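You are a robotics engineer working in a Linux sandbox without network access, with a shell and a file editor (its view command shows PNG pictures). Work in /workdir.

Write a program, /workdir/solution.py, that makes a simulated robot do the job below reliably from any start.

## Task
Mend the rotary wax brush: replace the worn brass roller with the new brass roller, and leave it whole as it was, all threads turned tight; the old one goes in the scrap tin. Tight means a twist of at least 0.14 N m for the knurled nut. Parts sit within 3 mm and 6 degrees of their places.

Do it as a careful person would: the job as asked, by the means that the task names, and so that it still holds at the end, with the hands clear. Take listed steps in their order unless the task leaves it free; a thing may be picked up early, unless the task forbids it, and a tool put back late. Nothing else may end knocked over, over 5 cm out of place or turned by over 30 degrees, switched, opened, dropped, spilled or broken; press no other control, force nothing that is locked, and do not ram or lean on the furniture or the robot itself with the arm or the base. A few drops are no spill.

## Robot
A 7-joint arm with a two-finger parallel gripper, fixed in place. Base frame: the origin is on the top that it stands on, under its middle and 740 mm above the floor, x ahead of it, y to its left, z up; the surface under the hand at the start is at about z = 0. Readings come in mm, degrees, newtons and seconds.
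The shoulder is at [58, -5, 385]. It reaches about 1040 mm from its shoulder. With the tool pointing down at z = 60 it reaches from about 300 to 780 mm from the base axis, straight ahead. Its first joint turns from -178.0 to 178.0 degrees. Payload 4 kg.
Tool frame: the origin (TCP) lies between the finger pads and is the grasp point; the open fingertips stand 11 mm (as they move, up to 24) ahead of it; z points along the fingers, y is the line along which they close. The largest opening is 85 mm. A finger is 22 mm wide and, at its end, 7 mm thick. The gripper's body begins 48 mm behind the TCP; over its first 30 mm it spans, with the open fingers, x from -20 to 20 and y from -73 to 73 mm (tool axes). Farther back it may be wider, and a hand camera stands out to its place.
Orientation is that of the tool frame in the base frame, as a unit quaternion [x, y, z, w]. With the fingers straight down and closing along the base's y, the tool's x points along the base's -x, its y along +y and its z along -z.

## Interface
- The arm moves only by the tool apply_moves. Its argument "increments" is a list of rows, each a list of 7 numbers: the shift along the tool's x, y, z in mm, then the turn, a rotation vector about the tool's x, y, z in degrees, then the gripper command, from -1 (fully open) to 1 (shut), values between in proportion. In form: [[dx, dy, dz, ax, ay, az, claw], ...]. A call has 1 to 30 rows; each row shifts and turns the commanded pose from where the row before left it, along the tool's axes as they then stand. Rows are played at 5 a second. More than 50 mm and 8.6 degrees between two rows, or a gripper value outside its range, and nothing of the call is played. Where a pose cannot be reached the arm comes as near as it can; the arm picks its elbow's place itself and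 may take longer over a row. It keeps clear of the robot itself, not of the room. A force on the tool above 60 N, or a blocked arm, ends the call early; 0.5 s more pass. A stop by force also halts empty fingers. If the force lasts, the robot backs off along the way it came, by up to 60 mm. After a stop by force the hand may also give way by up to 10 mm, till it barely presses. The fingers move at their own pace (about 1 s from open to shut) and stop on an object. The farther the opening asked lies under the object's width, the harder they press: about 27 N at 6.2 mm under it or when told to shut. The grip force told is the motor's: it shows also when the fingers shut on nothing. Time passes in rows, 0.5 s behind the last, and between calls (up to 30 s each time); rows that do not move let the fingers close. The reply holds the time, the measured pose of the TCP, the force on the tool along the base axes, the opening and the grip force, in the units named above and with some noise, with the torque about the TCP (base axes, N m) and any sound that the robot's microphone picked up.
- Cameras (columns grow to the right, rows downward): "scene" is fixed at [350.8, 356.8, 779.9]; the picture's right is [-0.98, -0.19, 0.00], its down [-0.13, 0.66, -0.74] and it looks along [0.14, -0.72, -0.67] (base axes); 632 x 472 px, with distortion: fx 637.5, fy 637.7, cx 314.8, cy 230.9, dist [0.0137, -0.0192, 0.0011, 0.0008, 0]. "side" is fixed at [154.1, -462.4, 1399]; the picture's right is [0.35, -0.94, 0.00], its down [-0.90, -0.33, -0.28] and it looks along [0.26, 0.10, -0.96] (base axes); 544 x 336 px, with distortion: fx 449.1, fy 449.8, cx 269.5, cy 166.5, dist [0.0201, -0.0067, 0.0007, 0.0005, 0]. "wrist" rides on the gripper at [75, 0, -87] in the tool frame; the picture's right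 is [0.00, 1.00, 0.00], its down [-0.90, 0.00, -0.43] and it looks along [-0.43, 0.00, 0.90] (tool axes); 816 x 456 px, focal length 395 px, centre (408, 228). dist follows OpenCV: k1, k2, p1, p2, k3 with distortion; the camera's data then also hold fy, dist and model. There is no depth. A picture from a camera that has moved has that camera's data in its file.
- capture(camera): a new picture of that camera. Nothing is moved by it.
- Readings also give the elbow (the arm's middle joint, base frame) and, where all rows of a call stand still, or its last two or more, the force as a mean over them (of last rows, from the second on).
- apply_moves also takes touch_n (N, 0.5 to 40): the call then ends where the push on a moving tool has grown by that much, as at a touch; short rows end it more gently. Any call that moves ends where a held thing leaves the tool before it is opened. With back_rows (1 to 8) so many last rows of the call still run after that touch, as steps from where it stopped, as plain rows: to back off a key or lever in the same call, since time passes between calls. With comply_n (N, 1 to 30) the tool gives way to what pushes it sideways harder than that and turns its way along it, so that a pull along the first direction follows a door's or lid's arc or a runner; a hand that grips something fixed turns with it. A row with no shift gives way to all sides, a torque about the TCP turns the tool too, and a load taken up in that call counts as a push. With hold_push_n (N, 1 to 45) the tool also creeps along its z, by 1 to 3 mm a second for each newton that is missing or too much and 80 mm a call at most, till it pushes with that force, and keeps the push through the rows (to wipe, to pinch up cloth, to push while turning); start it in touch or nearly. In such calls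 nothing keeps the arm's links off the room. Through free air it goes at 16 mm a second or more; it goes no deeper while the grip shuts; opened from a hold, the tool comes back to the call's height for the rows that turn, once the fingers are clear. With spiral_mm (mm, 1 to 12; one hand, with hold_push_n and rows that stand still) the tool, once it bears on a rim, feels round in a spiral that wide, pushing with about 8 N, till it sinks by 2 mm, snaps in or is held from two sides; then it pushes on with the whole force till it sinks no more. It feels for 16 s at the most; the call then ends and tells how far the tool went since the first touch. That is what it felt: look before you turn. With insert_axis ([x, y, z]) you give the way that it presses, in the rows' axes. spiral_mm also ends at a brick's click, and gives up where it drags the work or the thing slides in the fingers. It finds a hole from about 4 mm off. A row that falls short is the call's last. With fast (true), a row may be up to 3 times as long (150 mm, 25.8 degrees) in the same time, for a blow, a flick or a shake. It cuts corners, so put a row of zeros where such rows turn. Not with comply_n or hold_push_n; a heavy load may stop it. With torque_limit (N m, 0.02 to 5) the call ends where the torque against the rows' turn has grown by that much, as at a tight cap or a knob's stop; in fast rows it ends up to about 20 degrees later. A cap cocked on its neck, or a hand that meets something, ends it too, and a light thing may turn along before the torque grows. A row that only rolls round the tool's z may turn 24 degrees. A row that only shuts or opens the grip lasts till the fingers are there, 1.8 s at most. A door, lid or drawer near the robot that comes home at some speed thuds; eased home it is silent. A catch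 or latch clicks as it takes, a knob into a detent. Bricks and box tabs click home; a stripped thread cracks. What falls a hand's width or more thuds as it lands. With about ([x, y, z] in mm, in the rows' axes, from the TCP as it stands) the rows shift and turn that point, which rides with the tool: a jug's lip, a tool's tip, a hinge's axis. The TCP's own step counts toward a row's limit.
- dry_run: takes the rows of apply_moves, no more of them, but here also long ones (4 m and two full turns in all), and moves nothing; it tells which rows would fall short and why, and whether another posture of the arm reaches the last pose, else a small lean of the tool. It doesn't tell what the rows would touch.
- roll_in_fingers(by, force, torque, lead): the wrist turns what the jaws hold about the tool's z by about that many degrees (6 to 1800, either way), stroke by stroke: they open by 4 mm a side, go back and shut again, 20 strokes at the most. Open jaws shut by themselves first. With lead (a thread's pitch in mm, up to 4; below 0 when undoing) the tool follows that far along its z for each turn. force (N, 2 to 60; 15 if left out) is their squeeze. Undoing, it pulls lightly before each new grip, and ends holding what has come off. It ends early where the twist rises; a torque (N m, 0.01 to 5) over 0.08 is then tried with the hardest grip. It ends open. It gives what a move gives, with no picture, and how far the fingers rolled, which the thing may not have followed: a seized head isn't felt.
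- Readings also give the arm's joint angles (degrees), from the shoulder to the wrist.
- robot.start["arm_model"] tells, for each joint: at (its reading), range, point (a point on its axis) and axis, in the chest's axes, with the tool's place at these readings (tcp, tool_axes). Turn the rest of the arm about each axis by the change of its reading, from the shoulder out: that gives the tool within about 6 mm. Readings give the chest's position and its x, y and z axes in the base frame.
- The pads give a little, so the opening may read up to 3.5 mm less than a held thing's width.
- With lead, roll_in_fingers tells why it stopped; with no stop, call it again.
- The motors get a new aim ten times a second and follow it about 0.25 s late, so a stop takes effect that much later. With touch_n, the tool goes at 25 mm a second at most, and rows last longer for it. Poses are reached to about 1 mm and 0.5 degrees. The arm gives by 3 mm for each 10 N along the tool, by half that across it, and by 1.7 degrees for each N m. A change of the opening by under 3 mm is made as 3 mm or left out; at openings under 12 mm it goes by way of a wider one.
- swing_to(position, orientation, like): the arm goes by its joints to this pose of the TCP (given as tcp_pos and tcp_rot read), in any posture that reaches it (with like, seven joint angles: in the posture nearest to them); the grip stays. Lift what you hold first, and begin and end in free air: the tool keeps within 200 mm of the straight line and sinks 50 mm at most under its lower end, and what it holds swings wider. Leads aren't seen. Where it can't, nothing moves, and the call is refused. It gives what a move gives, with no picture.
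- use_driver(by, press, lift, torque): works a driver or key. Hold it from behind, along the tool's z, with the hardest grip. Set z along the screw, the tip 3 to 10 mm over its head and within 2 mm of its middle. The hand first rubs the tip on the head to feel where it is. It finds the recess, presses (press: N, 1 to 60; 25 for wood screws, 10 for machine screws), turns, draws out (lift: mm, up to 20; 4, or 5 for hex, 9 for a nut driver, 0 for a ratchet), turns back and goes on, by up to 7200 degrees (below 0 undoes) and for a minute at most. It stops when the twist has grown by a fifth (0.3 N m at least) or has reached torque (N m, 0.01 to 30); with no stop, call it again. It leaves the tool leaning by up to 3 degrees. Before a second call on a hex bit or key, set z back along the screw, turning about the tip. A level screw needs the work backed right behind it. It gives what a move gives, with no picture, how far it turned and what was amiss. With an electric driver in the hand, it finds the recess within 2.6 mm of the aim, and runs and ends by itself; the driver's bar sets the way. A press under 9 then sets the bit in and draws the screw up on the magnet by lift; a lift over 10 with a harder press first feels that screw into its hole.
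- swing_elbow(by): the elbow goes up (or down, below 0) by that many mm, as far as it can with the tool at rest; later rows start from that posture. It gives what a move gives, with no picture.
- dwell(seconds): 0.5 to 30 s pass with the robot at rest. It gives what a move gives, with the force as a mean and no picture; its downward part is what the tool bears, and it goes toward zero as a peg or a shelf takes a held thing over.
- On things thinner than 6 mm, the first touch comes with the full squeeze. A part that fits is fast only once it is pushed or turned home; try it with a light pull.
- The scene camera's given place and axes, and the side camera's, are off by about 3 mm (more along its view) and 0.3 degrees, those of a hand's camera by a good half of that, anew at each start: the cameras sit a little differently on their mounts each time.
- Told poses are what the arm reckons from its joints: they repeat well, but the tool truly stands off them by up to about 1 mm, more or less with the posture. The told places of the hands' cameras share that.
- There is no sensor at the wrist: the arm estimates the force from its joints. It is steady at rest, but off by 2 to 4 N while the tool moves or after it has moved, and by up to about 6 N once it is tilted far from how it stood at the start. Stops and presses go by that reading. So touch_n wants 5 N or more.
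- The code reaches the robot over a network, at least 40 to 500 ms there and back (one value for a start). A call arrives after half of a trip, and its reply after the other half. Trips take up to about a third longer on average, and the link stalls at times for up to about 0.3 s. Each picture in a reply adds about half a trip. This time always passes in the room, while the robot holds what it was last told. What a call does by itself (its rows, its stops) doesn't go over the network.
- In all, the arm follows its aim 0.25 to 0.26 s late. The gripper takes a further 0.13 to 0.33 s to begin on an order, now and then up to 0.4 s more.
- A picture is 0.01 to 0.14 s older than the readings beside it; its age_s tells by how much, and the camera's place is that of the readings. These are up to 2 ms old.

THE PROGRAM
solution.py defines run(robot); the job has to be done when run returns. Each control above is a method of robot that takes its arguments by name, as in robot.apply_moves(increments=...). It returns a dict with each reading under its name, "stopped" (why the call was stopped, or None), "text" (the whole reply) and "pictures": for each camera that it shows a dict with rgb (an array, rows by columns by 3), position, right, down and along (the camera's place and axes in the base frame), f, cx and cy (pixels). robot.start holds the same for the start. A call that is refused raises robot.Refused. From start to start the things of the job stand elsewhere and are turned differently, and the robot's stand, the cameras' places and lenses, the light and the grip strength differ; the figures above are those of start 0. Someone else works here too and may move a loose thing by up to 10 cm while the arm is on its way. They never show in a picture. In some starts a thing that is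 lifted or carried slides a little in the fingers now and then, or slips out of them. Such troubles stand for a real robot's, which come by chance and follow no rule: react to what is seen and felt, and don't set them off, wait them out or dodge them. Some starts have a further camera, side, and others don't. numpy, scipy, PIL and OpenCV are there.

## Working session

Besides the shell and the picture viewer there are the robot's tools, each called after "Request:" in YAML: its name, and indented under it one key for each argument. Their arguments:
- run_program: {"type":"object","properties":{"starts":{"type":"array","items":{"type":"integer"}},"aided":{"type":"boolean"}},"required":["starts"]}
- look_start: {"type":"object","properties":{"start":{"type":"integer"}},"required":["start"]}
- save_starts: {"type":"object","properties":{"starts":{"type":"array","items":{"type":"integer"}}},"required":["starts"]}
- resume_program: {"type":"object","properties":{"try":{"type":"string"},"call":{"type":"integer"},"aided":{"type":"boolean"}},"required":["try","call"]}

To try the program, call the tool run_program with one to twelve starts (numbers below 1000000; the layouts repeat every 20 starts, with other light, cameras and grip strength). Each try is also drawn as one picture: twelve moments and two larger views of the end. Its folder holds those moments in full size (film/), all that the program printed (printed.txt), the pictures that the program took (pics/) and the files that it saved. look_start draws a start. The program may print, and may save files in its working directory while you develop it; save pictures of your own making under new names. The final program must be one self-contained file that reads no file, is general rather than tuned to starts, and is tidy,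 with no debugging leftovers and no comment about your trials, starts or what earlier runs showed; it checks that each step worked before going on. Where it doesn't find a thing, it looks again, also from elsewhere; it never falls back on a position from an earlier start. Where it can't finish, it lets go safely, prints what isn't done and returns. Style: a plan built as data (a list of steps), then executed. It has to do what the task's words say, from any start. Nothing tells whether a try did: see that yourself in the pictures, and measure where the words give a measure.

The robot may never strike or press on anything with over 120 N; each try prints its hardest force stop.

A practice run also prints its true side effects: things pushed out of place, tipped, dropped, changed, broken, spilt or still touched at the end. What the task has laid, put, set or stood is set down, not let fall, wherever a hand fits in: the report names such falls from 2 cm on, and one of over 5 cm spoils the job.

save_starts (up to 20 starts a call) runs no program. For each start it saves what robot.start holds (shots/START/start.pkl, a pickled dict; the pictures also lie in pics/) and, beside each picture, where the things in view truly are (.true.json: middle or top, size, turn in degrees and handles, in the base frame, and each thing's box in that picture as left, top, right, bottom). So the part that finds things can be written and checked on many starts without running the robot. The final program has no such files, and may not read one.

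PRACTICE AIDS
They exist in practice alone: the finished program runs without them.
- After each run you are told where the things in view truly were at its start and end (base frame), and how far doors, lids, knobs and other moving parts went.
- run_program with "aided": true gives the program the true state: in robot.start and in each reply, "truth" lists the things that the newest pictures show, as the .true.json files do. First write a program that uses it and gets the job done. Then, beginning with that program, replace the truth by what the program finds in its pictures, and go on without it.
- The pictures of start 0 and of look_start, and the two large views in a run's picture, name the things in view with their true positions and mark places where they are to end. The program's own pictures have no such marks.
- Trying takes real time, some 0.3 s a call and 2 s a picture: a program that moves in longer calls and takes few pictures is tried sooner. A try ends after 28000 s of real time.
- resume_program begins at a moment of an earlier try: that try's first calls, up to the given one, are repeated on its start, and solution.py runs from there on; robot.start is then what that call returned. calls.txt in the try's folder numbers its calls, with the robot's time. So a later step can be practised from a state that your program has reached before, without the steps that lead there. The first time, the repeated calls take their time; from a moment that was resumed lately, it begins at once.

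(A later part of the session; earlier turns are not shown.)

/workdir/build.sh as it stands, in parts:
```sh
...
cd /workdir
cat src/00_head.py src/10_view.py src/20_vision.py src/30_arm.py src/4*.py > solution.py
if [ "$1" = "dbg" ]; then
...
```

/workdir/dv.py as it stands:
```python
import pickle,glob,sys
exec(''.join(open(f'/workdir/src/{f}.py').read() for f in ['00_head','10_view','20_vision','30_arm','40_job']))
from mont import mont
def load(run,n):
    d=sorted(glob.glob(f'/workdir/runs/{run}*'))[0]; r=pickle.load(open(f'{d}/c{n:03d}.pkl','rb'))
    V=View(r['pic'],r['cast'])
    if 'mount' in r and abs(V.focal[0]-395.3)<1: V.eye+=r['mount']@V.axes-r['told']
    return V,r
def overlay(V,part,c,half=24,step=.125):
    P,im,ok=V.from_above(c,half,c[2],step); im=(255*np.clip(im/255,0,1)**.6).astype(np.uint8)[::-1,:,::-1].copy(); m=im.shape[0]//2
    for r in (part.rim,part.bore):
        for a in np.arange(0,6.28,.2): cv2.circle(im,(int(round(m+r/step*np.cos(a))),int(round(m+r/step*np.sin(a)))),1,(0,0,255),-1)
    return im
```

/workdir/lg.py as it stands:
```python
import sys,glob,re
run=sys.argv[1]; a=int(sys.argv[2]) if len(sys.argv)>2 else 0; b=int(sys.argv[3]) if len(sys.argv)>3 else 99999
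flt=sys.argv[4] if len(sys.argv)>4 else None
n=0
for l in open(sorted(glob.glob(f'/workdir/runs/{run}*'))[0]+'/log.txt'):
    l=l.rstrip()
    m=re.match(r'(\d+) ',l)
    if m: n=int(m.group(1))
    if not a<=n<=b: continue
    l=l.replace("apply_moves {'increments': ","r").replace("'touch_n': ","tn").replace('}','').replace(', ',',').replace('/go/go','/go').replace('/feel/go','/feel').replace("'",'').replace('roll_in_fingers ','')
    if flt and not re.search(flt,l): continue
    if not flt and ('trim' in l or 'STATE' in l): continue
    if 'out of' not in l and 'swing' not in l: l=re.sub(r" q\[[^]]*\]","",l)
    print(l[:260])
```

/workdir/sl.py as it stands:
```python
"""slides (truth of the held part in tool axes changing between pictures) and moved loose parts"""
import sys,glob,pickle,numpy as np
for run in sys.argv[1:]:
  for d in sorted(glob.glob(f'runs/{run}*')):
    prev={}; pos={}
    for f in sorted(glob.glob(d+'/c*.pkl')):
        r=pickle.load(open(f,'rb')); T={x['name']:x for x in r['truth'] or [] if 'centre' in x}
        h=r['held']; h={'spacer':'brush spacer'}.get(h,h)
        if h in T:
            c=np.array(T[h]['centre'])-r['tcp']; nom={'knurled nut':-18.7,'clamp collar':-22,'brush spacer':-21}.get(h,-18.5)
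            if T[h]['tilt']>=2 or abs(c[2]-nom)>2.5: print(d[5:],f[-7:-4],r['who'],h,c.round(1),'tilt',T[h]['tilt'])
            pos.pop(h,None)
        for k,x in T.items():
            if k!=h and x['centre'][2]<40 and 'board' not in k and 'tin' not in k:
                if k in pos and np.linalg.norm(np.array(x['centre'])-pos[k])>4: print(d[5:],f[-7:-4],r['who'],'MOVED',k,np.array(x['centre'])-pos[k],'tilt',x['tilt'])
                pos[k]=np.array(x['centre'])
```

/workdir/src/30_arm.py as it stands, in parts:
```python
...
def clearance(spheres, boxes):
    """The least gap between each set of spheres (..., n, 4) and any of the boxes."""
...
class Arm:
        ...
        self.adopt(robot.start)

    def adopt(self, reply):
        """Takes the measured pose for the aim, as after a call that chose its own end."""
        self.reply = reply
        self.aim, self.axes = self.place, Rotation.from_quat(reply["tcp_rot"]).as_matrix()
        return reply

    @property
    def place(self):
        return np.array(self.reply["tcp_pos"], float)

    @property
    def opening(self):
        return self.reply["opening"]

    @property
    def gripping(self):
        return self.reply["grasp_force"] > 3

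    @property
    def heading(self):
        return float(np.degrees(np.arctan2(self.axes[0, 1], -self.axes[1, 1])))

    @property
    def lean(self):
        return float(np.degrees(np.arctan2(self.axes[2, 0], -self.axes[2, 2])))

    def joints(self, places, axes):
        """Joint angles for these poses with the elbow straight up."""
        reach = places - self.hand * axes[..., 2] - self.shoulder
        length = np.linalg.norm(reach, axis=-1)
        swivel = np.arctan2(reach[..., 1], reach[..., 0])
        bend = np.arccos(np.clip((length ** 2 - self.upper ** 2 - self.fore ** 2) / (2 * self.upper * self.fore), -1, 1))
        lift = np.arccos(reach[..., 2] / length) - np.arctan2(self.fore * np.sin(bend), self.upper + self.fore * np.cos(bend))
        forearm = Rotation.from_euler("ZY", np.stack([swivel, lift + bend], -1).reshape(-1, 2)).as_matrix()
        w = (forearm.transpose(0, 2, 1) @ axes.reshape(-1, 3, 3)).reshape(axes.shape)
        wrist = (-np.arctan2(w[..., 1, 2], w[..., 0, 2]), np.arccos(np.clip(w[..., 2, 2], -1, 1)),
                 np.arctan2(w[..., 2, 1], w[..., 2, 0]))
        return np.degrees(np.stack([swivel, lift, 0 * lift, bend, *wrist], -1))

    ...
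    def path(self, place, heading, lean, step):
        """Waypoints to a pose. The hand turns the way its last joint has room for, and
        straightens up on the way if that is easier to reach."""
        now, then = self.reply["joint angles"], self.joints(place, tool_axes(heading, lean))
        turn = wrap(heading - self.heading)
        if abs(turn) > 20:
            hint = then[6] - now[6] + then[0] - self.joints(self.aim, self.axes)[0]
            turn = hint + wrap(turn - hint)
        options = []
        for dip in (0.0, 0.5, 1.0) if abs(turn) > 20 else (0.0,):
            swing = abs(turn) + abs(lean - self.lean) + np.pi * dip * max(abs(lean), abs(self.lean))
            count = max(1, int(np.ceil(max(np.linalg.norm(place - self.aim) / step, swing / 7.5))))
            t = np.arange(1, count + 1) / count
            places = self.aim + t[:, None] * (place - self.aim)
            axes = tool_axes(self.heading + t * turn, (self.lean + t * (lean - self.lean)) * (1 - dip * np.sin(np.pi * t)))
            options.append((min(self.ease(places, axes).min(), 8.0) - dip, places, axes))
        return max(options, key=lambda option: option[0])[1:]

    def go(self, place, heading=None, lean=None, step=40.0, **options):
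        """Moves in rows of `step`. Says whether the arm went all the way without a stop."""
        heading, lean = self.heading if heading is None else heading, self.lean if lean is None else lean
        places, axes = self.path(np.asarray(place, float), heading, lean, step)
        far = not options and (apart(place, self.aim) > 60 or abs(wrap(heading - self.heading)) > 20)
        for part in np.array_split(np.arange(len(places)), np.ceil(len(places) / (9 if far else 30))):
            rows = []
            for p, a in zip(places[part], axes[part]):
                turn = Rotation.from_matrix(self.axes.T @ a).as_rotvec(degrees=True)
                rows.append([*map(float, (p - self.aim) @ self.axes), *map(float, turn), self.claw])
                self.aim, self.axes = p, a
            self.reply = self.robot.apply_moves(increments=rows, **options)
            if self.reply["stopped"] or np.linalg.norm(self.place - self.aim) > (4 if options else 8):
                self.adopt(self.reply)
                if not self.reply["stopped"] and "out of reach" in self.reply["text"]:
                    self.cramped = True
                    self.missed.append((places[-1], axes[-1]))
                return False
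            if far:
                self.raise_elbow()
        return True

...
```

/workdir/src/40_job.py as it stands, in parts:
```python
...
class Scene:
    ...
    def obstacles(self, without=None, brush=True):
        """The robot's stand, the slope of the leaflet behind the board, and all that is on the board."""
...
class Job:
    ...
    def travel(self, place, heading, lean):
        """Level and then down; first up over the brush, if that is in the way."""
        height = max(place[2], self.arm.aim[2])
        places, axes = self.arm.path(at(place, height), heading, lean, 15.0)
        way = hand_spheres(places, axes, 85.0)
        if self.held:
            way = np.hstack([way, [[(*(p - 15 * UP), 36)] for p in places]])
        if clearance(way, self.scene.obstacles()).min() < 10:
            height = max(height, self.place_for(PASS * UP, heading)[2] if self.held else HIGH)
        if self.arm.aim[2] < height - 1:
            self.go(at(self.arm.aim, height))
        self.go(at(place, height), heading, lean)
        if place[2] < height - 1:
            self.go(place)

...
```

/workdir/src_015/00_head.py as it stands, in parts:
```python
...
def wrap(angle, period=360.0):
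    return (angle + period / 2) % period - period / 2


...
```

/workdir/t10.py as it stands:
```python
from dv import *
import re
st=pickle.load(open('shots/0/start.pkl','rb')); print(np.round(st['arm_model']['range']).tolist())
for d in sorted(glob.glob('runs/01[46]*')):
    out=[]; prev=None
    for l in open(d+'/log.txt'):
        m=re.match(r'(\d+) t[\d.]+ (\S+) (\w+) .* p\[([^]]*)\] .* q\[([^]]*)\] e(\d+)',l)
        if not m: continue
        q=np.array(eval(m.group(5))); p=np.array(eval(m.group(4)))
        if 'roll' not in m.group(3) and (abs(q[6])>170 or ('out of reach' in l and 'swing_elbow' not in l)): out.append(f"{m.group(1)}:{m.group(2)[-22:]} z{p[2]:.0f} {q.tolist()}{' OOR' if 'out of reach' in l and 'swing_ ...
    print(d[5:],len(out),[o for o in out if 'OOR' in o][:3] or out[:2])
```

```bash
cd /workdir && python3 sl.py 017; python3 lg.py 017_start50 212 245; echo; python3 lg.py 017_start54 158 176
```

```text
017_start50 208 fit/pick_up MOVED nylon roller [-21. -12.   0.] tilt 0
017_start50 222 fit/pick_up MOVED nylon roller [-39. -24.   0.] tilt 0
017_start50 262 fit/see_held nylon roller [ -0.8  -0.9 -19. ] tilt 2
017_start52 188 fit/see_held brush spacer [ -5.9   1.8 -21. ] tilt 3
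017_start52 198 fit/see_held brush spacer [  5.6   2.4 -20.8] tilt 3
017_start52 200 fit/see_held brush spacer [  6.4   2.  -21. ] tilt 2
017_start52 202 fit/park/see_held brush spacer [  6.    1.9 -21.7] tilt 3
017_start52 234 fit/see_held brush spacer [  7.1   2.1 -20.3] tilt 4
017_start52 257 fit/see_held nylon roller [ -0.9   0.4 -33.4] tilt 0
017_start52 259 fit/park/see_held nylon roller [ -0.7  -0.7 -33.3] tilt 0
017_start53 294 fit/see_held clamp collar [ -6.3  -3.4 -23.6] tilt 4
212 t553.8 fit/pick_up/travel/go r9 p[353.5,-107.9,100.3] F[-0.9,-0.5,1.2] o71.0/0.1 e720 a0.2
213 t556.3 fit/pick_up/travel/go r9 p[352.1,-108.8,100.5] F[-0.4,-0.2,0.8] o71.0/0.1 e715 a0.1
214 t558.7 fit/pick_up/travel/go r9 p[350.5,-110.4,100.6] F[0.8,-0.1,0.8] o71.0/0.0 e691 a0.1
215 t560.6 fit/pick_up/travel/go/raise_elbow swing_elbow {by: 45.0 p[350.6,-110.0,100.6] F[-0.1,0.5,0.6] o71.0/0.0 q[-6,39,18,130,-30,18,-114] e712 a0.1 [out of reach,approached as far as the arm can: row 1]
216 t563.1 fit/pick_up/travel/go r9 p[349.5,-110.9,101.1] F[-0.6,0.3,-0.1] o71.0/0.0 e679 a0.2
217 t564.6 fit/pick_up/travel/go/raise_elbow swing_elbow {by: 41.51 p[349.7,-110.9,101.1] F[-0.5,0.8,0.7] o71.0/0.0 q[-11,42,18,121,-25,34,-166] e696 a0.4 [out of reach,approached as far as the arm can: row 1]
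218 t567.1 fit/pick_up/travel/go r9 p[347.7,-112.0,100.5] F[0.0,-0.3,0.6] o71.0/0.1 e648 a0.3
219 t568.2 fit/pick_up/travel/go/raise_elbow swing_elbow {by: 51.43 p[348.1,-111.9,101.3] F[0.2,-0.5,1.2] o71.0/0.0 q[-17,49,32,119,-52,55,-175] e657 a0.1 [out of reach,approached as far as the arm can: row 1]
220 t570.5 fit/pick_up/travel/go r8 p[346.7,-112.7,100.8] F[0.5,-1.9,4.1] o71.0/0.0 e625 a0.1
221 t572.0 fit/pick_up/travel/go/raise_elbow swing_elbow {by: 45.91 p[346.9,-112.8,100.8] F[0.5,-1.6,4.6] o71.0/0.0 q[-48,51,15,133,-78,50,-172] e647 a0.1 [out of reach,approached as far as the arm can: row 1]
222 fit/pick_up CAP nylon(297,-143,27,156,0)
   # RAISED Trouble the nylon roller is not where it was
223 t576.5 recover/go r17,tn25.0 p[347.1,-112.5,185.6] F[0.4,-2.8,3.6] o71.0/0.1 e628 a0.2
224 t580.3 recover/go r16,tn25.0 p[347.0,-112.3,265.1] F[0.0,-2.4,3.2] o71.0/0.1 e583 a0.2
== fit the nylon roller (call 224)
225 t581.6 fit/locate/fingers r1 p[347.0,-112.3,265.1] F[0.1,-2.5,3.1] o85.0/0.0 e583 a0.2
226 t582.5 fit/locate/overviews/go r2 p[346.0,-112.1,273.9] F[0.9,-3.0,3.9] o85.0/0.0 q[-4,61,99,130,-59,117,-176] e585 a0.2 [out of reach,approached as far as the arm can: row 1 (row 1: joint 6,7 at its end (1 is at the shoulder); short by 21.0 mm and 0.0 deg
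   # RAISED Trouble the arm stopped on its way: out of reach
227 t583.4 recover/raise_elbow swing_elbow {by: 214.8 p[346.1,-112.0,273.8] F[0.7,-2.9,3.9] o85.0/0.0 q[-4,61,99,130,-59,117,-176] e585 a0.0 [out of reach,approached as far as the arm can: row 1]
228 t584.2 recover/go r4 p[344.7,-112.1,278.5] F[0.6,-2.7,3.9] o85.0/0.0 q[-5,60,99,130,-59,118,-175] e589 a0.6 [out of reach,approached as far as the arm can: row 1 (row 1: joint 6,7 at its end (1 is at the shoulder); short by 27.0 mm and 0.0 degrees)]
229 t585.1 recover/go r10,tn8.0 p[345.7,-111.0,278.4] F[0.3,-2.7,3.5] o85.0/0.1 q[-4,60,99,130,-59,118,-176] e589 a0.3 [out of reach,approached as far as the arm can: row 1 (row 1: joint 6,7 at its end (1 is at the shoulder); short by 4.0 mm and 0.0 degrees)]
230 t586.1 recover/raise_elbow swing_elbow {by: 212.32 p[345.6,-110.9,278.2] F[0.3,-2.7,3.5] o85.0/0.0 q[-4,60,99,130,-59,118,-176] e589 a0.0 [out of reach,approached as far as the arm can: row 1]
231 t586.9 recover/go r4 p[344.3,-110.7,281.5] F[0.6,-2.0,3.3] o85.0/0.1 q[-4,60,99,130,-58,118,-176] e592 a0.3 [out of reach,approached as far as the arm can: row 1 (row 1: joint 6,7 at its end (1 is at the shoulder); short by 27.0 mm and 0.0 degrees)]
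232 t587.8 recover/go r11,tn8.0 p[345.0,-108.9,280.3] F[0.6,-2.6,3.2] o85.0/0.0 q[-4,60,99,130,-58,118,-176] e591 a0.3 [out of reach,approached as far as the arm can: row 1 (row 1: joint 6,7 at its end (1 is at the shoulder); short by 3.0 mm and 0.0 degrees)]
233 t588.8 recover/raise_elbow swing_elbow {by: 211.6 p[345.0,-109.1,280.3] F[0.6,-2.7,3.3] o85.0/0.2 q[-4,60,99,130,-58,118,-176] e591 a0.0 [out of reach,approached as far as the arm can: row 1]
234 t589.6 recover/go r3 p[345.1,-109.0,283.6] F[0.6,-2.2,2.8] o85.0/0.1 q[-4,59,100,130,-58,117,-175] e595 a1.0 [out of reach,approached as far as the arm can: row 1 (row 1: joint 6,7 at its end (1 is at the shoulder); short by 37.0 mm and 0.0 degrees)]
235 t590.5 recover/go r10,tn8.0 p[345.5,-108.0,283.3] F[0.9,-2.1,3.3] o85.0/0.1 q[-4,59,99,130,-58,118,-175] e595 a1.1 [out of reach,approached as far as the arm can: row 1 (row 1: joint 6,7 at its end (1 is at the shoulder); short by 4.0 mm and 1.0 degrees)]
236 t606.0 recover/swing swing_to {position: [450.0,-288.0,400.0] p[449.6,-287.9,400.0] F[1.0,-2.7,3.5] o85.0/0.0 q[-60,31,0,79,-38,86,118] e745 a1.2
237 t606.9 recover/swing/go r1 p[450.6,-287.5,400.0] F[0.8,-2.8,3.7] o85.0/0.0 q[-60,31,0,79,-38,87,118] e744 a0.4
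== fit the nylon roller (call 237)
238 t607.8 fit/locate/fingers r1 p[450.6,-287.7,400.0] F[0.7,-2.8,3.7] o85.0/0.0 e744 a0.4
239 t620.9 fit/locate/overviews/swing swing_to {position: [428.34,-137.94,400.0] p[428.2,-138.1,399.8] F[-0.6,-0.3,-0.9] o85.0/0.1 q[-8,18,4,88,11,83,-125] e785 a174.9
240 t621.7 fit/locate/overviews/swing/go r1 p[428.4,-137.6,400.1] F[-0.8,-0.5,-1.2] o85.0/0.1 q[-8,18,4,88,12,83,-126] e785 a0.3
241 fit/locate/overviews CAP
242 t623.6 fit/pick_up/fingers r1 p[428.5,-137.6,399.9] F[-0.9,-0.5,-1.1] o70.6/0.1 e785 a0.4
   # best_heading -160.0 -288.04
   # best_heading -30.0 35.71
   # best_heading -120.0 23.83
   # best_heading -110.0 25.21
243 t625.7 fit/pick_up/travel/go r7 p[295.8,-143.6,400.8] F[-0.5,0.5,0.3] o70.6/0.0 e804 a0.5
244 t628.1 fit/pick_up/travel/go r8 p[294.9,-144.1,100.3] F[-0.8,-0.3,0.0] o70.6/0.0 e645 a0.4
245 fit/pick_up CAP

158 fit CAP new(470,310,95,-118,0)
   # seen_on_shaft new brass roller [0.2,-1.03,117.0]
== fit the spacer (call 158)
159 t487.8 fit/pick_up/fingers r1 p[468.1,310.6,224.5] F[1.6,-1.7,0.9] o52.5/0.1 e626 a0.1
   # best_heading 140.0 -288.99
   # best_heading 50.0 39.08
   # best_heading -170.0 27.62
   # best_heading -70.0 21.76
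160 t488.9 fit/pick_up/travel/go r1 p[468.4,310.2,261.6] F[0.3,-2.4,0.2] o52.5/0.0 e643 a0.1
161 t491.4 fit/pick_up/travel/go r8 p[431.2,299.9,261.7] F[0.2,-1.8,1.1] o52.5/0.0 e749 a0.4
162 t493.8 fit/pick_up/travel/go r8 p[393.2,289.6,261.7] F[-0.3,-1.7,1.2] o52.5/0.1 e763 a0.4
163 t496.3 fit/pick_up/travel/go r8 p[355.5,279.2,261.8] F[1.0,-2.7,0.5] o52.5/0.0 e763 a0.4
164 t498.8 fit/pick_up/travel/go r8 p[317.9,268.3,262.4] F[1.4,-2.2,0.8] o52.5/0.1 e774 a0.5
165 t499.8 fit/pick_up/travel/go r7 p[317.7,268.4,261.9] F[1.3,-3.0,0.2] o52.5/0.0 q[91,22,52,119,-18,44,-32] e774 a36.1 ["out of reach,approached as far as the arm can: row 1 (row 1: the arm would meet the robots body; short by 5.0 mm and 5.0 degrees)"]
   # RAISED Trouble the arm stopped on its way: out of reach
166 t501.0 recover/raise_elbow swing_elbow {by: 33.85 p[317.7,268.4,261.9] F[1.4,-3.0,0.1] o52.5/0.1 q[91,22,52,119,-18,44,-32] e774 a0.0 [out of reach,approached as far as the arm can: row 1]
167 t502.0 recover/go r4 p[317.7,268.4,261.9] F[1.3,-3.0,0.1] o52.5/0.0 q[91,22,52,119,-18,44,-32] e774 a0.3 ["out of reach,approached as far as the arm can: row 1 (row 1: the arm would meet the robots body; short by 35.0 mm and 0.0 degrees)"]
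168 t505.1 recover/go r11,tn8.0 p[347.6,228.8,261.8] F[2.5,-2.1,1.4] o52.5/0.0 e776 a0.4
169 t506.8 recover/raise_elbow swing_elbow {by: 33.67 p[347.6,229.3,262.0] F[1.5,-2.8,1.4] o52.5/0.0 q[72,18,37,119,-9,42,-34] e784 a0.4 [out of reach,approached as far as the arm can: row 1]
170 t508.4 recover/go r4 p[347.7,229.7,400.7] F[2.0,-1.7,-0.8] o52.5/0.1 e803 a0.3
171 t517.5 recover/swing swing_to {position: [468.0,312.0,400.0] p[467.9,312.2,399.5] F[0.2,-1.3,1.5] o52.5/0.0 q[33,31,-1,66,-6,86,117] e745 a153.8
172 t518.5 recover/swing/go r1 p[467.7,311.9,401.0] F[0.7,-1.3,0.7] o52.5/0.1 q[33,31,-1,66,-6,86,117] e745 a0.2
== fit the spacer (call 172)
173 t519.6 fit/pick_up/fingers r1 p[467.7,311.9,400.9] F[0.7,-1.3,0.6] o52.5/0.1 e745 a0.2
   # best_heading 140.0 -288.57
   # best_heading 50.0 39.5
   # best_heading -170.0 27.2
   # best_heading 170.0 13.35
174 t522.1 fit/pick_up/travel/go r8 p[260.6,243.7,401.1] F[0.8,-2.4,0.7] o52.5/0.0 e771 a0.2
175 t524.6 fit/pick_up/travel/go r8 p[260.4,243.7,100.1] F[1.9,-1.9,2.0] o52.5/0.1 e628 a0.3
176 fit/pick_up CAP
```

```bash
cd /workdir && python3 lg.py 017_start53 140 205 | grep -v "best_heading"; sed -i 's/01\[46\]/017/' t10.py; python3 t10.py
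```

```text
140 fit/pick_up/see_held CAP new(376,-226,27,20,0)
   # find_face new near [378.0,-225.2,49.0] -> [-0.68,-0.51,0.06]
   # see_held True [404.5,346.28] [-1.26,1.64,40.9]
141 t406.9 fit/pick_up/go r2 p[375.4,-223.8,60.6] F[-0.2,1.0,-0.2] o53.5/36.1 e672 a0.5
143 fit/see_held CAP new(378,-227,42,20,0)
   # find_face new near [379.0,-227.2,63.6] -> [-0.02,0.52,-0.17]
   # see_held True [404.53,346.24] [-1.16,0.99,40.9]
144 t408.7 fit/park/go r2 p[378.2,-225.1,114.9] F[0.5,1.6,-0.4] o53.5/36.3 e710 a0.4
145 fit/park/see_held CAP new(378,-227,96,20,0)
   # find_face new near [379.4,-226.1,118.0] -> [-0.15,-0.49,0.04]
   # see_held True [404.54,346.28] [-1.03,1.51,40.9]
   # free_spot [349.19,-216.36,5.0] 120.0
146 t410.5 fit/park/travel/go r1 p[348.9,-215.4,115.7] F[0.5,0.8,-0.1] o53.5/36.3 e719 a0.3
147 t411.3 fit/park/travel/go r1 p[348.6,-215.1,96.0] F[-0.7,-0.5,1.1] o53.5/36.2 e705 a0.4
148 t413.6 fit/park/set_down/feel r9,tn7.0 p[348.2,-214.8,52.6] F[0.4,0.4,1.1] o53.5/35.9 e671 a0.5
149 t415.8 fit/park/set_down/feel r9,tn6.0 p[348.5,-215.3,45.6] F[1.4,1.0,1.8] o53.5/36.0 e665 a0.5 [stopped in row 8: TOUCH]
150 t416.9 fit/park/set_down/let_go/fingers r1 p[348.5,-215.2,45.5] F[1.3,1.1,1.5] o70.7/0.0 e665 a0.0
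151 t418.1 fit/park/set_down/go r3 p[347.9,-215.6,100.3] F[-0.2,0.4,-0.8] o70.7/0.1 e708 a0.4
152 fit/park/set_down CAP new(349,-217,27,20,0)
153 t419.0 fit/pick_up/fingers r1 p[348.0,-215.3,99.8] F[-0.1,0.5,-0.9] o70.7/0.1 e708 a0.3
154 t421.3 fit/pick_up/travel/go r9 p[347.7,-215.6,100.0] F[0.9,0.7,-0.3] o70.7/0.1 e681 a0.2
155 t422.8 fit/pick_up/travel/go/raise_elbow swing_elbow {by: 38.46 p[347.8,-215.6,100.2] F[1.2,1.1,0.1] o70.7/0.1 q[-45,43,-14,117,22,30,174] e695 a0.3 [out of reach,approached as far as the arm can: row 1]
156 t425.2 fit/pick_up/travel/go r9 p[348.2,-215.3,100.4] F[0.5,0.5,2.2] o70.7/0.1 e650 a0.3
157 t426.0 fit/pick_up/travel/go/raise_elbow swing_elbow {by: 67.28 p[348.0,-215.3,100.2] F[0.4,0.5,2.3] o70.7/0.0 q[-59,52,-42,116,58,48,176] e650 a0.3 [out of reach,approached as far as the arm can: row 1]
158 t428.7 fit/pick_up/travel/go r8 p[346.5,-212.9,100.5] F[-0.4,1.3,1.3] o70.7/0.0 q[-65,97,-96,119,92,117,175] e340 a5.9 [out of reach,approached as far as the arm can: row 8 (row 8: joint 6,7 at its end (1 is at the shoulder); short by 1.0 mm and 4.0 degree
159 t429.7 fit/pick_up/travel/go/raise_elbow swing_elbow {by: 372.23 p[346.7,-212.7,100.4] F[1.0,1.2,2.1] o70.7/0.1 q[-66,94,-93,119,91,113,175] e364 a5.9 [out of reach,approached as far as the arm can: row 1]
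160 t430.5 fit/pick_up/travel/go r8 p[346.7,-211.8,100.5] F[0.8,0.9,1.8] o70.7/0.1 q[-65,96,-95,120,92,116,175] e349 a44.8 [out of reach,approached as far as the arm can: row 1 (row 1: joint 6,7 at its end (1 is at the shoulder); short by 1.0 mm and 3.0 degree
161 t431.5 fit/pick_up/travel/go/raise_elbow swing_elbow {by: 320.38 p[346.7,-212.1,100.5] F[0.3,1.7,1.8] o70.7/0.1 q[-65,93,-92,120,91,112,175] e368 a44.9 [out of reach,approached as far as the arm can: row 1]
165 fit/pick_up CAP
166 t435.1 fit/pick_up/reach_round/go r1 p[345.4,-215.9,99.1] F[0.3,1.7,0.5] o70.7/0.0 e341 a44.7
170 t440.7 fit/pick_up/reach_round/feel r11,tn7.0 p[363.7,-203.8,49.0] F[-0.2,1.1,1.8] o70.7/0.1 e405 a45.0
   # RAISED Trouble the fingers met something above the new brass roller
171 t445.6 recover/go r22,tn25.0 p[364.5,-202.5,158.8] F[-0.1,1.2,0.3] o70.7/0.0 e416 a0.0
172 t448.8 recover/go r21,tn25.0 p[363.6,-199.5,217.6] F[-0.3,0.8,0.1] o70.7/0.0 q[-61,81,-103,113,75,118,175] e459 a0.6 [out of reach,approached as far as the arm can: row 13 (row 13: joint 6,7 at its end (1 is at the shoulder); short by 6.0 mm and 0.0 degree
173 t449.6 recover/raise_elbow swing_elbow {by: 318.33 p[363.5,-199.4,217.3] F[-0.3,0.8,0.0] o70.7/0.0 q[-61,81,-103,113,75,118,175] e459 a0.2 [out of reach,approached as far as the arm can: row 1]
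174 t450.4 recover/go r5 p[362.8,-197.7,230.0] F[-0.1,1.7,1.2] o70.7/0.0 q[-61,79,-104,112,73,118,175] e470 a0.6 [out of reach,approached as far as the arm can: row 1 (row 1: joint 6,7 at its end (1 is at the shoulder); short by 25.0 mm and 1.0 degrees)]
175 t452.9 recover/go r10,tn8.0 p[394.5,-158.7,229.6] F[0.8,1.6,3.2] o70.7/0.1 e520 a0.1
176 t453.8 recover/raise_elbow swing_elbow {by: 255.12 p[394.2,-159.1,229.5] F[0.9,1.6,3.1] o70.7/0.1 q[-55,72,-95,108,70,109,175] e520 a0.2 [out of reach,approached as far as the arm can: row 1]
177 t454.7 recover/go r5 p[392.9,-158.7,290.4] F[-0.5,0.4,0.3] o70.7/0.1 q[-55,70,-104,104,66,117,176] e533 a0.3 [out of reach,approached as far as the arm can: row 2 (row 2: joint 6,7 at its end (1 is at the shoulder); short by 8.0 mm and 0.0 degrees)]
178 t457.5 recover/go r11,tn8.0 p[424.5,-118.9,289.9] F[-0.2,1.7,1.8] o70.7/0.0 e553 a0.1
179 t458.4 recover/raise_elbow swing_elbow {by: 232.78 p[424.5,-119.0,289.9] F[-0.2,1.5,1.7] o70.7/0.0 q[-48,67,-98,99,65,114,175] e553 a0.1 [out of reach,approached as far as the arm can: row 1]
180 t459.3 recover/go r3 p[423.8,-117.8,326.1] F[-0.2,1.4,1.3] o70.7/0.1 q[-48,65,-102,96,62,118,175] e568 a0.6 [out of reach,approached as far as the arm can: row 2 (row 2: joint 6,7 at its end (1 is at the shoulder); short by 37.0 mm and 0.0 degrees)]
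181 t461.9 recover/go r10,tn8.0 p[455.3,-78.8,325.4] F[1.0,1.0,1.9] o70.7/0.0 e574 a0.2
182 t466.9 recover/swing swing_to {position: [480.0,-252.0,400.0] p[480.1,-251.9,400.1] F[0.7,0.7,-0.9] o70.7/0.1 q[-43,30,-1,71,-17,87,114] e750 a158.5
183 t467.6 recover/swing/go r1 p[480.1,-252.2,400.0] F[1.0,0.5,-0.6] o70.7/0.1 q[-43,30,-1,70,-18,87,114] e748 a0.3
== fit the new roller (call 183)
184 t468.4 fit/pick_up/fingers r1 p[480.1,-252.2,399.9] F[0.9,0.6,-0.5] o70.7/0.0 e748 a0.3
185 t470.7 fit/pick_up/travel/go r9 p[451.4,-244.7,400.5] F[-0.4,0.9,1.1] o70.7/0.0 e781 a0.3
186 t472.9 fit/pick_up/travel/go r8 p[425.7,-237.2,400.2] F[0.8,-0.3,1.9] o70.7/0.1 e786 a0.3
187 t475.0 fit/pick_up/travel/go r8 p[400.4,-230.0,400.2] F[0.5,1.5,-0.6] o70.7/0.0 e793 a0.2
188 t477.2 fit/pick_up/travel/go r8 p[375.5,-222.5,400.2] F[0.3,0.2,1.1] o70.7/0.1 e805 a0.4
189 t479.3 fit/pick_up/travel/go r8 p[349.8,-216.3,400.6] F[0.0,-0.4,1.2] o70.7/0.1 e805 a0.3
190 t483.3 fit/pick_up/travel/go r8 p[350.0,-215.4,101.0] F[-1.2,-0.3,1.9] o70.7/0.1 e509 a0.4
191 fit/pick_up CAP
192 t484.3 fit/pick_up/reach_round/go r1 p[348.7,-214.1,100.1] F[-0.7,-0.2,1.6] o70.7/0.0 e514 a0.4
193 t487.0 fit/pick_up/reach_round/feel r11,tn7.0 p[348.7,-214.6,45.5] F[-0.3,0.3,-0.4] o70.7/0.1 e460 a0.4
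194 fit/pick_up CAP
195 t488.8 fit/pick_up/shut_on/fingers r1 p[348.7,-214.6,45.4] F[-0.3,0.6,0.6] o53.5/30.3 e460 a0.4
196 fit/pick_up/see_held CAP new(348,-217,27,20,0)
   # find_face new near [349.0,-215.5,49.0] -> [-0.04,-0.13,-0.54]
   # see_held True [404.91,327.82] [-0.24,1.06,40.4]
197 t489.9 fit/pick_up/go r2 p[348.6,-214.3,60.7] F[-1.4,0.9,-0.9] o53.5/30.2 e479 a0.4
198 fit/see_held CAP new(348,-217,42,20,0)
   # find_face new near [348.8,-215.4,64.3] -> [-0.11,-0.08,-0.91]
   # see_held True [404.93,327.84] [-0.13,1.14,40.4]
   # hexagon_turn 20.05 0.61
199 t491.8 fit/travel/go r5 p[348.9,-214.7,257.5] F[-1.0,1.2,-0.8] o53.5/29.5 e767 a0.2
200 t494.2 fit/travel/go r9 p[378.4,-223.8,256.9] F[-1.7,0.4,-0.5] o53.5/30.1 e791 a0.4
201 t496.4 fit/travel/go r8 p[404.5,-230.9,257.3] F[0.4,1.1,0.2] o53.5/30.4 e765 a0.3
202 t498.7 fit/travel/go r8 p[430.2,-239.3,256.9] F[1.3,0.7,0.8] o53.5/30.4 e748 a0.5
203 t500.1 fit/travel/go/raise_elbow swing_elbow {by: 34.01 p[429.7,-238.6,256.7] F[0.0,0.0,0.9] o53.5/30.2 q[-46,28,-17,102,7,51,44] e758 a0.4 [out of reach,approached as far as the arm can: row 1]
204 t502.2 fit/travel/go r8 p[456.0,-246.3,256.8] F[-0.2,-0.1,0.5] o53.5/30.0 e728 a0.5
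205 t503.7 fit/travel/go/raise_elbow swing_elbow {by: 37.43 p[455.5,-246.4,256.9] F[1.4,1.5,0.2] o53.5/30.1 q[-53,32,-14,96,-12,54,99] e742 a0.4 [out of reach,approached as far as the arm can: row 1]
[[-175.0, 175.0], [-126.0, 126.0], [-175.0, 175.0], [2.0, 145.0], [-175.0, 175.0], [-117.0, 117.0], [-175.0, 175.0]]
017_start50 24 ['226:locate/overviews/go/go z274 [-4, 61, 99, 130, -59, 117, -176] OOR', '228:recover/go z278 [-5, 60, 99, 130, -59, 118, -175] OOR', '229:recover/go z278 [-4, 60, 99, 130, -59, 118, -176] OOR']
017_start52 17 ['23:unscrew/over_nut/go/go z212 [-135, 46, -62, 106, 48, 59, 174]', '25:unscrew/over_nut/go/go z212 [-136, 47, -63, 106, 49, 60, 173]']
017_start53 27 ['158:t/pick_up/travel/go/go z100 [-65, 97, -96, 119, 92, 117, 175] OOR', '160:t/pick_up/travel/go/go z100 [-65, 96, -95, 120, 92, 116, 175] OOR', '163:pick_up/travel/go/trim z99 [-65, 95, -94, 120, 92, 115, 175] OOR']
017_start54 4 ['165:t/pick_up/travel/go/go z262 [91, 22, 52, 119, -18, 44, -32] OOR', '167:recover/go z262 [91, 22, 52, 119, -18, 44, -32] OOR']
017_start55 11 ['27:unscrew/over_nut/go/go z212 [-78, 43, -56, 105, 43, 56, 175]', '29:unscrew/over_nut/go/go z213 [-78, 44, -57, 105, 44, 57, 174]']
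017_start56 9 ['24:unscrew/over_nut/go/go z214 [-71, 44, -55, 104, 43, 56, 175]', '26:unscrew/over_nut/go/go z213 [-71, 44, -57, 104, 44, 57, 174]']
017_start57 7 ['26:unscrew/over_nut/go/go z213 [-113, 47, -41, 86, 33, 60, 171]', '30:unscrew/over_nut/go/go z215 [-114, 47, -41, 86, 33, 60, 171]']
017_start58 5 ['37:park/travel/go/go z243 [-68, 62, -69, 71, 56, 81, 176]', '38:avel/go/go/raise_elbow z243 [-68, 62, -69, 71, 56, 81, 176]']
017_start59 13 ['26:unscrew/over_nut/go/go z213 [-77, 45, -67, 113, 51, 58, 175]', '28:unscrew/over_nut/go/go z213 [-78, 46, -69, 113, 52, 59, 174]']
017_start60 9 ['26:unscrew/over_nut/go/go z213 [-78, 43, -55, 105, 43, 56, 176]', '28:unscrew/over_nut/go/go z213 [-78, 43, -55, 105, 43, 56, 176]']
017_start61 7 ['24:unscrew/over_nut/go/go z213 [-107, 45, -48, 94, 38, 58, 174]', '26:unscrew/over_nut/go/go z213 [-107, 46, -50, 94, 40, 59, 173]']
017_start62 9 ['24:unscrew/over_nut/go/go z212 [-79, 44, -58, 105, 45, 57, 174]', '26:unscrew/over_nut/go/go z213 [-80, 45, -60, 105, 46, 58, 173]']
```

```bash
cd /workdir && python3 lg.py 017_start50 200 212; python3 - <<'E'
def rep(a,b):
    global s
    assert s.count(a)==1,(s.count(a),a); s=s.replace(a,b)
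p='src/40_job.py'; s=open(p).read()
rep('''        """Level and then down; first up over the brush, if that is in the way."""
''','''        """Level and then down; first up over the brush, if that is in the way or the hand has to turn far."""
''')
rep('''        if clearance(way, self.scene.obstacles()).min() < 10:
''','''        if clearance(way, self.scene.obstacles()).min() < 10 or self.arm.turns_far(heading):
''')
open(p,'w').write(s)
p='src/30_arm.py'; s=open(p).read()
rep('''    def joints(self, places, axes):
''','''    @property
    def askew(self):
        """By how many degrees the tool stands off its aim."""
        error = Rotation.from_quat(self.reply["tcp_rot"]).inv() * Rotation.from_matrix(self.axes)
        return np.degrees(error.magnitude())

    def turns_far(self, heading):
        return abs(wrap(heading - self.heading)) > 21

    def joints(self, places, axes):
''')
rep('''        if abs(turn) > 20:
            hint''','''        if self.turns_far(heading):
            hint''')
rep('''(0.0, 0.5, 1.0) if abs(turn) > 20 else''','''(0.0, 0.5, 1.0) if self.turns_far(heading) else''')
rep('''> 60 or abs(wrap(heading - self.heading)) > 20)''','''> 60 or self.turns_far(heading))''')
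rep('''            if self.reply["stopped"] or np.linalg.norm(self.place - self.aim) > (4 if options else 8):
''','''            short = np.linalg.norm(self.place - self.aim) > (4 if options else 8) or self.askew > 4
            if self.reply["stopped"] or short:
''')
open(p,'w').write(s)
E
python3 - <<'E'
import glob,re,numpy as np
A=[]
for f in glob.glob('/workdir/runs/01[467]*/log.txt'):
    for l in open(f):
        m=re.search(r'^(\d+) t[\d.]+ (\S+) apply_moves .* a([\d.]+) ',l)
        if m and float(m.group(3))>1.5: A.append((float(m.group(3)),f[14:-8],m.group(1),m.group(2)[-30:]))
for a in sorted(A)[::-1][:45]: print(a)
E
```

```text
200 t530.0 fit/slide_down/feel r27,tn9.0 p[444.3,-297.6,151.9] F[0.7,-0.8,2.8] o35.9/36.2 e589 a0.4
201 t532.6 fit/slide_down/feel r8,tn7.0 p[444.1,-297.9,145.5] F[0.2,0.1,3.2] o35.9/36.2 e584 a0.4 [stopped in row 8: TOUCH]
202 t534.0 fit/let_go/fingers r1 p[444.1,-297.8,145.4] F[0.4,-0.3,2.5] o51.5/0.0 e585 a0.0
203 t535.9 fit/go r6 p[444.1,-297.5,225.9] F[0.3,-1.0,1.2] o51.5/0.0 e629 a0.2
204 fit CAP new(445,-290,95,135,0) spacer(446,-290,123,8,0)
   # seen_on_shaft spacer [-0.32,-0.62,129.0]
== fit the nylon roller (call 204)
205 t537.6 fit/pick_up/fingers r1 p[444.1,-297.3,225.5] F[0.4,-1.1,1.3] o71.0/0.1 e628 a0.0
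   # best_heading 120.0 -36.31
   # best_heading 0.0 41.35
   # best_heading 100.0 31.55
   # best_heading 90.0 26.95
206 t539.6 fit/pick_up/travel/go r6 p[356.6,-106.0,225.5] F[-0.8,0.0,0.7] o71.0/0.1 e717 a0.2
207 t541.1 fit/pick_up/travel/go r4 p[357.1,-106.0,99.4] F[-0.7,-1.1,1.4] o71.0/0.1 e629 a0.3
208 fit/pick_up CAP nylon(336,-119,27,156,0)
   # best_heading 60.0 -289.68
   # best_heading -20.0 40.38
   # best_heading 100.0 29.79
   # best_heading 50.0 25.15
209 t544.0 fit/pick_up/travel/go r9 p[355.8,-106.9,101.0] F[0.1,-1.7,1.6] o71.0/0.0 e650 a0.2
210 t548.9 fit/pick_up/travel/go/raise_elbow swing_elbow {by: 66.04 p[356.0,-106.7,100.7] F[-0.5,-1.7,2.0] o71.0/0.0 q[-64,46,-27,139,49,-6,36] e676 a0.4 [out of reach,approached as far as the arm can: row 1]
211 t551.3 fit/pick_up/travel/go r9 p[354.5,-107.4,100.4] F[-0.9,-1.0,1.1] o71.0/0.2 e718 a0.1
212 t553.8 fit/pick_up/travel/go r9 p[353.5,-107.9,100.3] F[-0.9,-0.5,1.2] o71.0/0.1 e720 a0.2
(45.0, '017_start53', '170', 'it/pick_up/reach_round/feel/go')
(45.0, '017_start53', '167', 'it/pick_up/reach_round/go/trim')
(44.9, '017_start53', '169', 'it/pick_up/reach_round/go/trim')
(44.9, '017_start53', '168', 'it/pick_up/reach_round/go/trim')
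(44.8, '017_start53', '160', 'fit/pick_up/travel/go/go')
(44.7, '017_start53', '166', 'fit/pick_up/reach_round/go/go')
(44.7, '017_start53', '164', 'fit/pick_up/travel/go/trim')
(44.7, '017_start53', '163', 'fit/pick_up/travel/go/trim')
(44.7, '017_start53', '162', 'fit/pick_up/travel/go/trim')
(36.1, '017_start54', '165', 'fit/pick_up/travel/go/go')
(5.9, '017_start53', '158', 'fit/pick_up/travel/go/go')
```

```bash
cd /workdir && cat build.sh && wc -l src/*.py && cat src/00_head.py src/10_view.py
```

```text
#!/bin/sh
cd /workdir
cat src/00_head.py src/10_view.py src/20_vision.py src/30_arm.py src/4*.py > solution.py
if [ "$1" = "dbg" ]; then
  cat src/90_debug.py >> solution.py
  echo "_DROP=${DROP:-0}; _WHICH='${WHICH:-knurled clamp nylon spacer worn new}'" >> solution.py
  if [ -n "$2" ]; then python3 - "$2" "$3" >> solution.py <<'P'
import sys,glob,base64,pickle
b=open(sorted(glob.glob(f'runs/{sys.argv[1]}*'))[0]+f'/state_{int(sys.argv[2]):03d}.pk','rb').read()
print(f"_RESUME={base64.b64encode(b)!r}; _RESUME_N={int(sys.argv[2])}")
P
  else echo "_RESUME=None" >> solution.py; fi
fi
python3 -m py_compile solution.py
   76 src/00_head.py
   54 src/10_view.py
  189 src/20_vision.py
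  194 src/30_arm.py
  660 src/40_job.py
  103 src/90_debug.py
 1276 total
"""Replace the worn brass roller of a rotary wax brush.

The brush stands upright in a block on a green work board. Its hexagon shaft carries, from
below, the brass roller, a spacer, the nylon roller, a collar and a knurled nut. The parts
come off one by one and wait on the board, the worn roller goes into the tin, and the stack
is built up again on the new roller. The shaft is longer than the fingers, so the hand leans
for everything but the nut; the wrist camera then looks straight down on what it holds.

Lengths are in mm and angles in degrees, in the base frame unless said otherwise.
"""
from contextlib import suppress
from dataclasses import dataclass

import cv2
import numpy as np
from scipy.spatial.transform import Rotation


@dataclass(frozen=True)
class Part:
    name: str
    width: float
    height: float
    seat: float      # height of its underside on the brush
    rim: float       # radius of its flat top face
    bore: float      # radius of its round bore; 0 for a hexagon
    colour: str
    lean: float      # of the hand that grips it


LEAN = 40.0
NUT = Part("knurled nut", 30, 15, 183.5, 14.7, 4.6, "grey", 0.0)
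COLLAR = Part("clamp collar", 40, 10, 173, 19.7, 6.9, "grey", LEAN)
NYLON = Part("nylon roller", 54, 44, 129, 19.0, 0, "blue", LEAN)
SPACER = Part("spacer", 36, 12, 117, 18.0, 6.7, "red", LEAN)
WORN = Part("worn brass roller", 54, 44, 73, 19.0, 0, "dull", LEAN)
NEW = Part("new brass roller", 54, 44, 73, 19.0, 0, "brass", LEAN)

BOARD, BOARD_TOP = (540, 260), 5.0
TIN, TIN_FLOOR, TIN_RIM = (118, 108), 9.0, 40.0
BLOCK_HALF, BLOCK_TOP = 45.0, 53.0
SHAFT_TOP, HEX_TOP = 198.0, 176.0
PITCH, THREAD = 1.25, 7.5            # the nut's thread, and how much of it engages
TWISTS = (0.3, 0.24, 0.19)           # N m, asked for in turn; tight is 0.14
UP = np.array([0.0, 0.0, 1.0])


class Trouble(Exception):
    """A step did not work."""


def wrap(angle, period=360.0):
    return (angle + period / 2) % period - period / 2


def level(angle):
    """The level unit vector at this heading."""
    return np.array([np.cos(np.radians(angle)), np.sin(np.radians(angle)), 0.0])


def at(point, z):
    return np.array([point[0], point[1], z], float)


def apart(a, b):
    return float(np.hypot(a[0] - b[0], a[1] - b[1]))


def bearing(point):
    """The heading from the robot to this point."""
    return float(np.degrees(np.arctan2(point[1], point[0])))


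def within_box(point, middle, heading, size):
    offset = at(point, 0) - at(middle, 0)
    return abs(offset @ level(heading)) < size[0] / 2 and abs(offset @ level(heading + 90)) < size[1] / 2
# ---------------------------------------------------------------- pictures

class View:
    """One picture with its camera. `cast` is the camera's tint; with none given, the
    picture's light surfaces count as grey."""

    def __init__(self, pic, cast=None):
        rgb = np.asarray(pic["rgb"], np.float32)
        if cast is None:
            pixels = rgb[::4, ::4].reshape(-1, 3)
            pixels = pixels[pixels.max(axis=1) <= max(250, np.median(pixels.max(axis=1)))]
            light = pixels.sum(axis=1)
            cast = np.median(pixels[light >= np.percentile(light, 80)], axis=0) + 1
            cast = cast / cast.mean()
        self.rgb, self.cast = rgb / cast, cast
        self.eye = np.asarray(pic["position"], float)
        self.axes = np.array([pic["right"], pic["down"], pic["along"]], float)
        self.focal = np.array([pic["f"], pic.get("fy", pic["f"])], float)
        self.middle = np.array([pic["cx"], pic["cy"]], float) - 0.5
        self.dist = np.asarray(pic.get("dist", np.zeros(5)), float)

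    def project(self, points):
        cam = (np.asarray(points, float) - self.eye) @ self.axes.T
        depth = np.maximum(cam[..., 2], 1e-3)
        x, y = np.clip(cam[..., 0] / depth, -2, 2), np.clip(cam[..., 1] / depth, -2, 2)
        k1, k2, p1, p2, k3 = self.dist
        r2 = x * x + y * y
        gain = np.maximum(1 + r2 * (k1 + r2 * (k2 + r2 * k3)), 0.7)
        u = x * gain + 2 * p1 * x * y + p2 * (r2 + 2 * x * x)
        v = y * gain + p1 * (r2 + 2 * y * y) + 2 * p2 * x * y
        return np.stack([u, v], -1) * self.focal + self.middle

    def sample(self, points):
        """Colours at a 2-D array of points, and whether each lies in the picture."""
        px = self.project(points).astype(np.float32)
        rows, cols = self.rgb.shape[:2]
        seen = (px[..., 0] > 1) & (px[..., 0] < cols - 2) & (px[..., 1] > 1) & (px[..., 1] < rows - 2)
        return cv2.remap(self.rgb, px, None, cv2.INTER_LINEAR, borderMode=cv2.BORDER_REPLICATE), seen

    def from_above(self, centre, half, z, step):
        """The level plane at height z as a map: its points, colours and what is seen."""
        span = np.arange(-half, half + step / 2, step)
        x, y = np.meshgrid(centre[0] + span, centre[1] + span)
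        points = np.stack([x, y, np.full_like(x, z)], -1)
        return (points, *self.sample(points))

    def around(self, centre, radii, angles):
        """Colours on level circles, one row for each angle."""
        spokes = np.stack([np.cos(angles), np.sin(angles), 0 * angles], -1)
        return self.sample(centre + spokes[:, None, :] * np.asarray(radii)[..., None])

    def at_height(self, point, z):
        """Where the line of sight through a point has the height z."""
        return self.eye + (point - self.eye) * (z - self.eye[2]) / (point[2] - self.eye[2])
```

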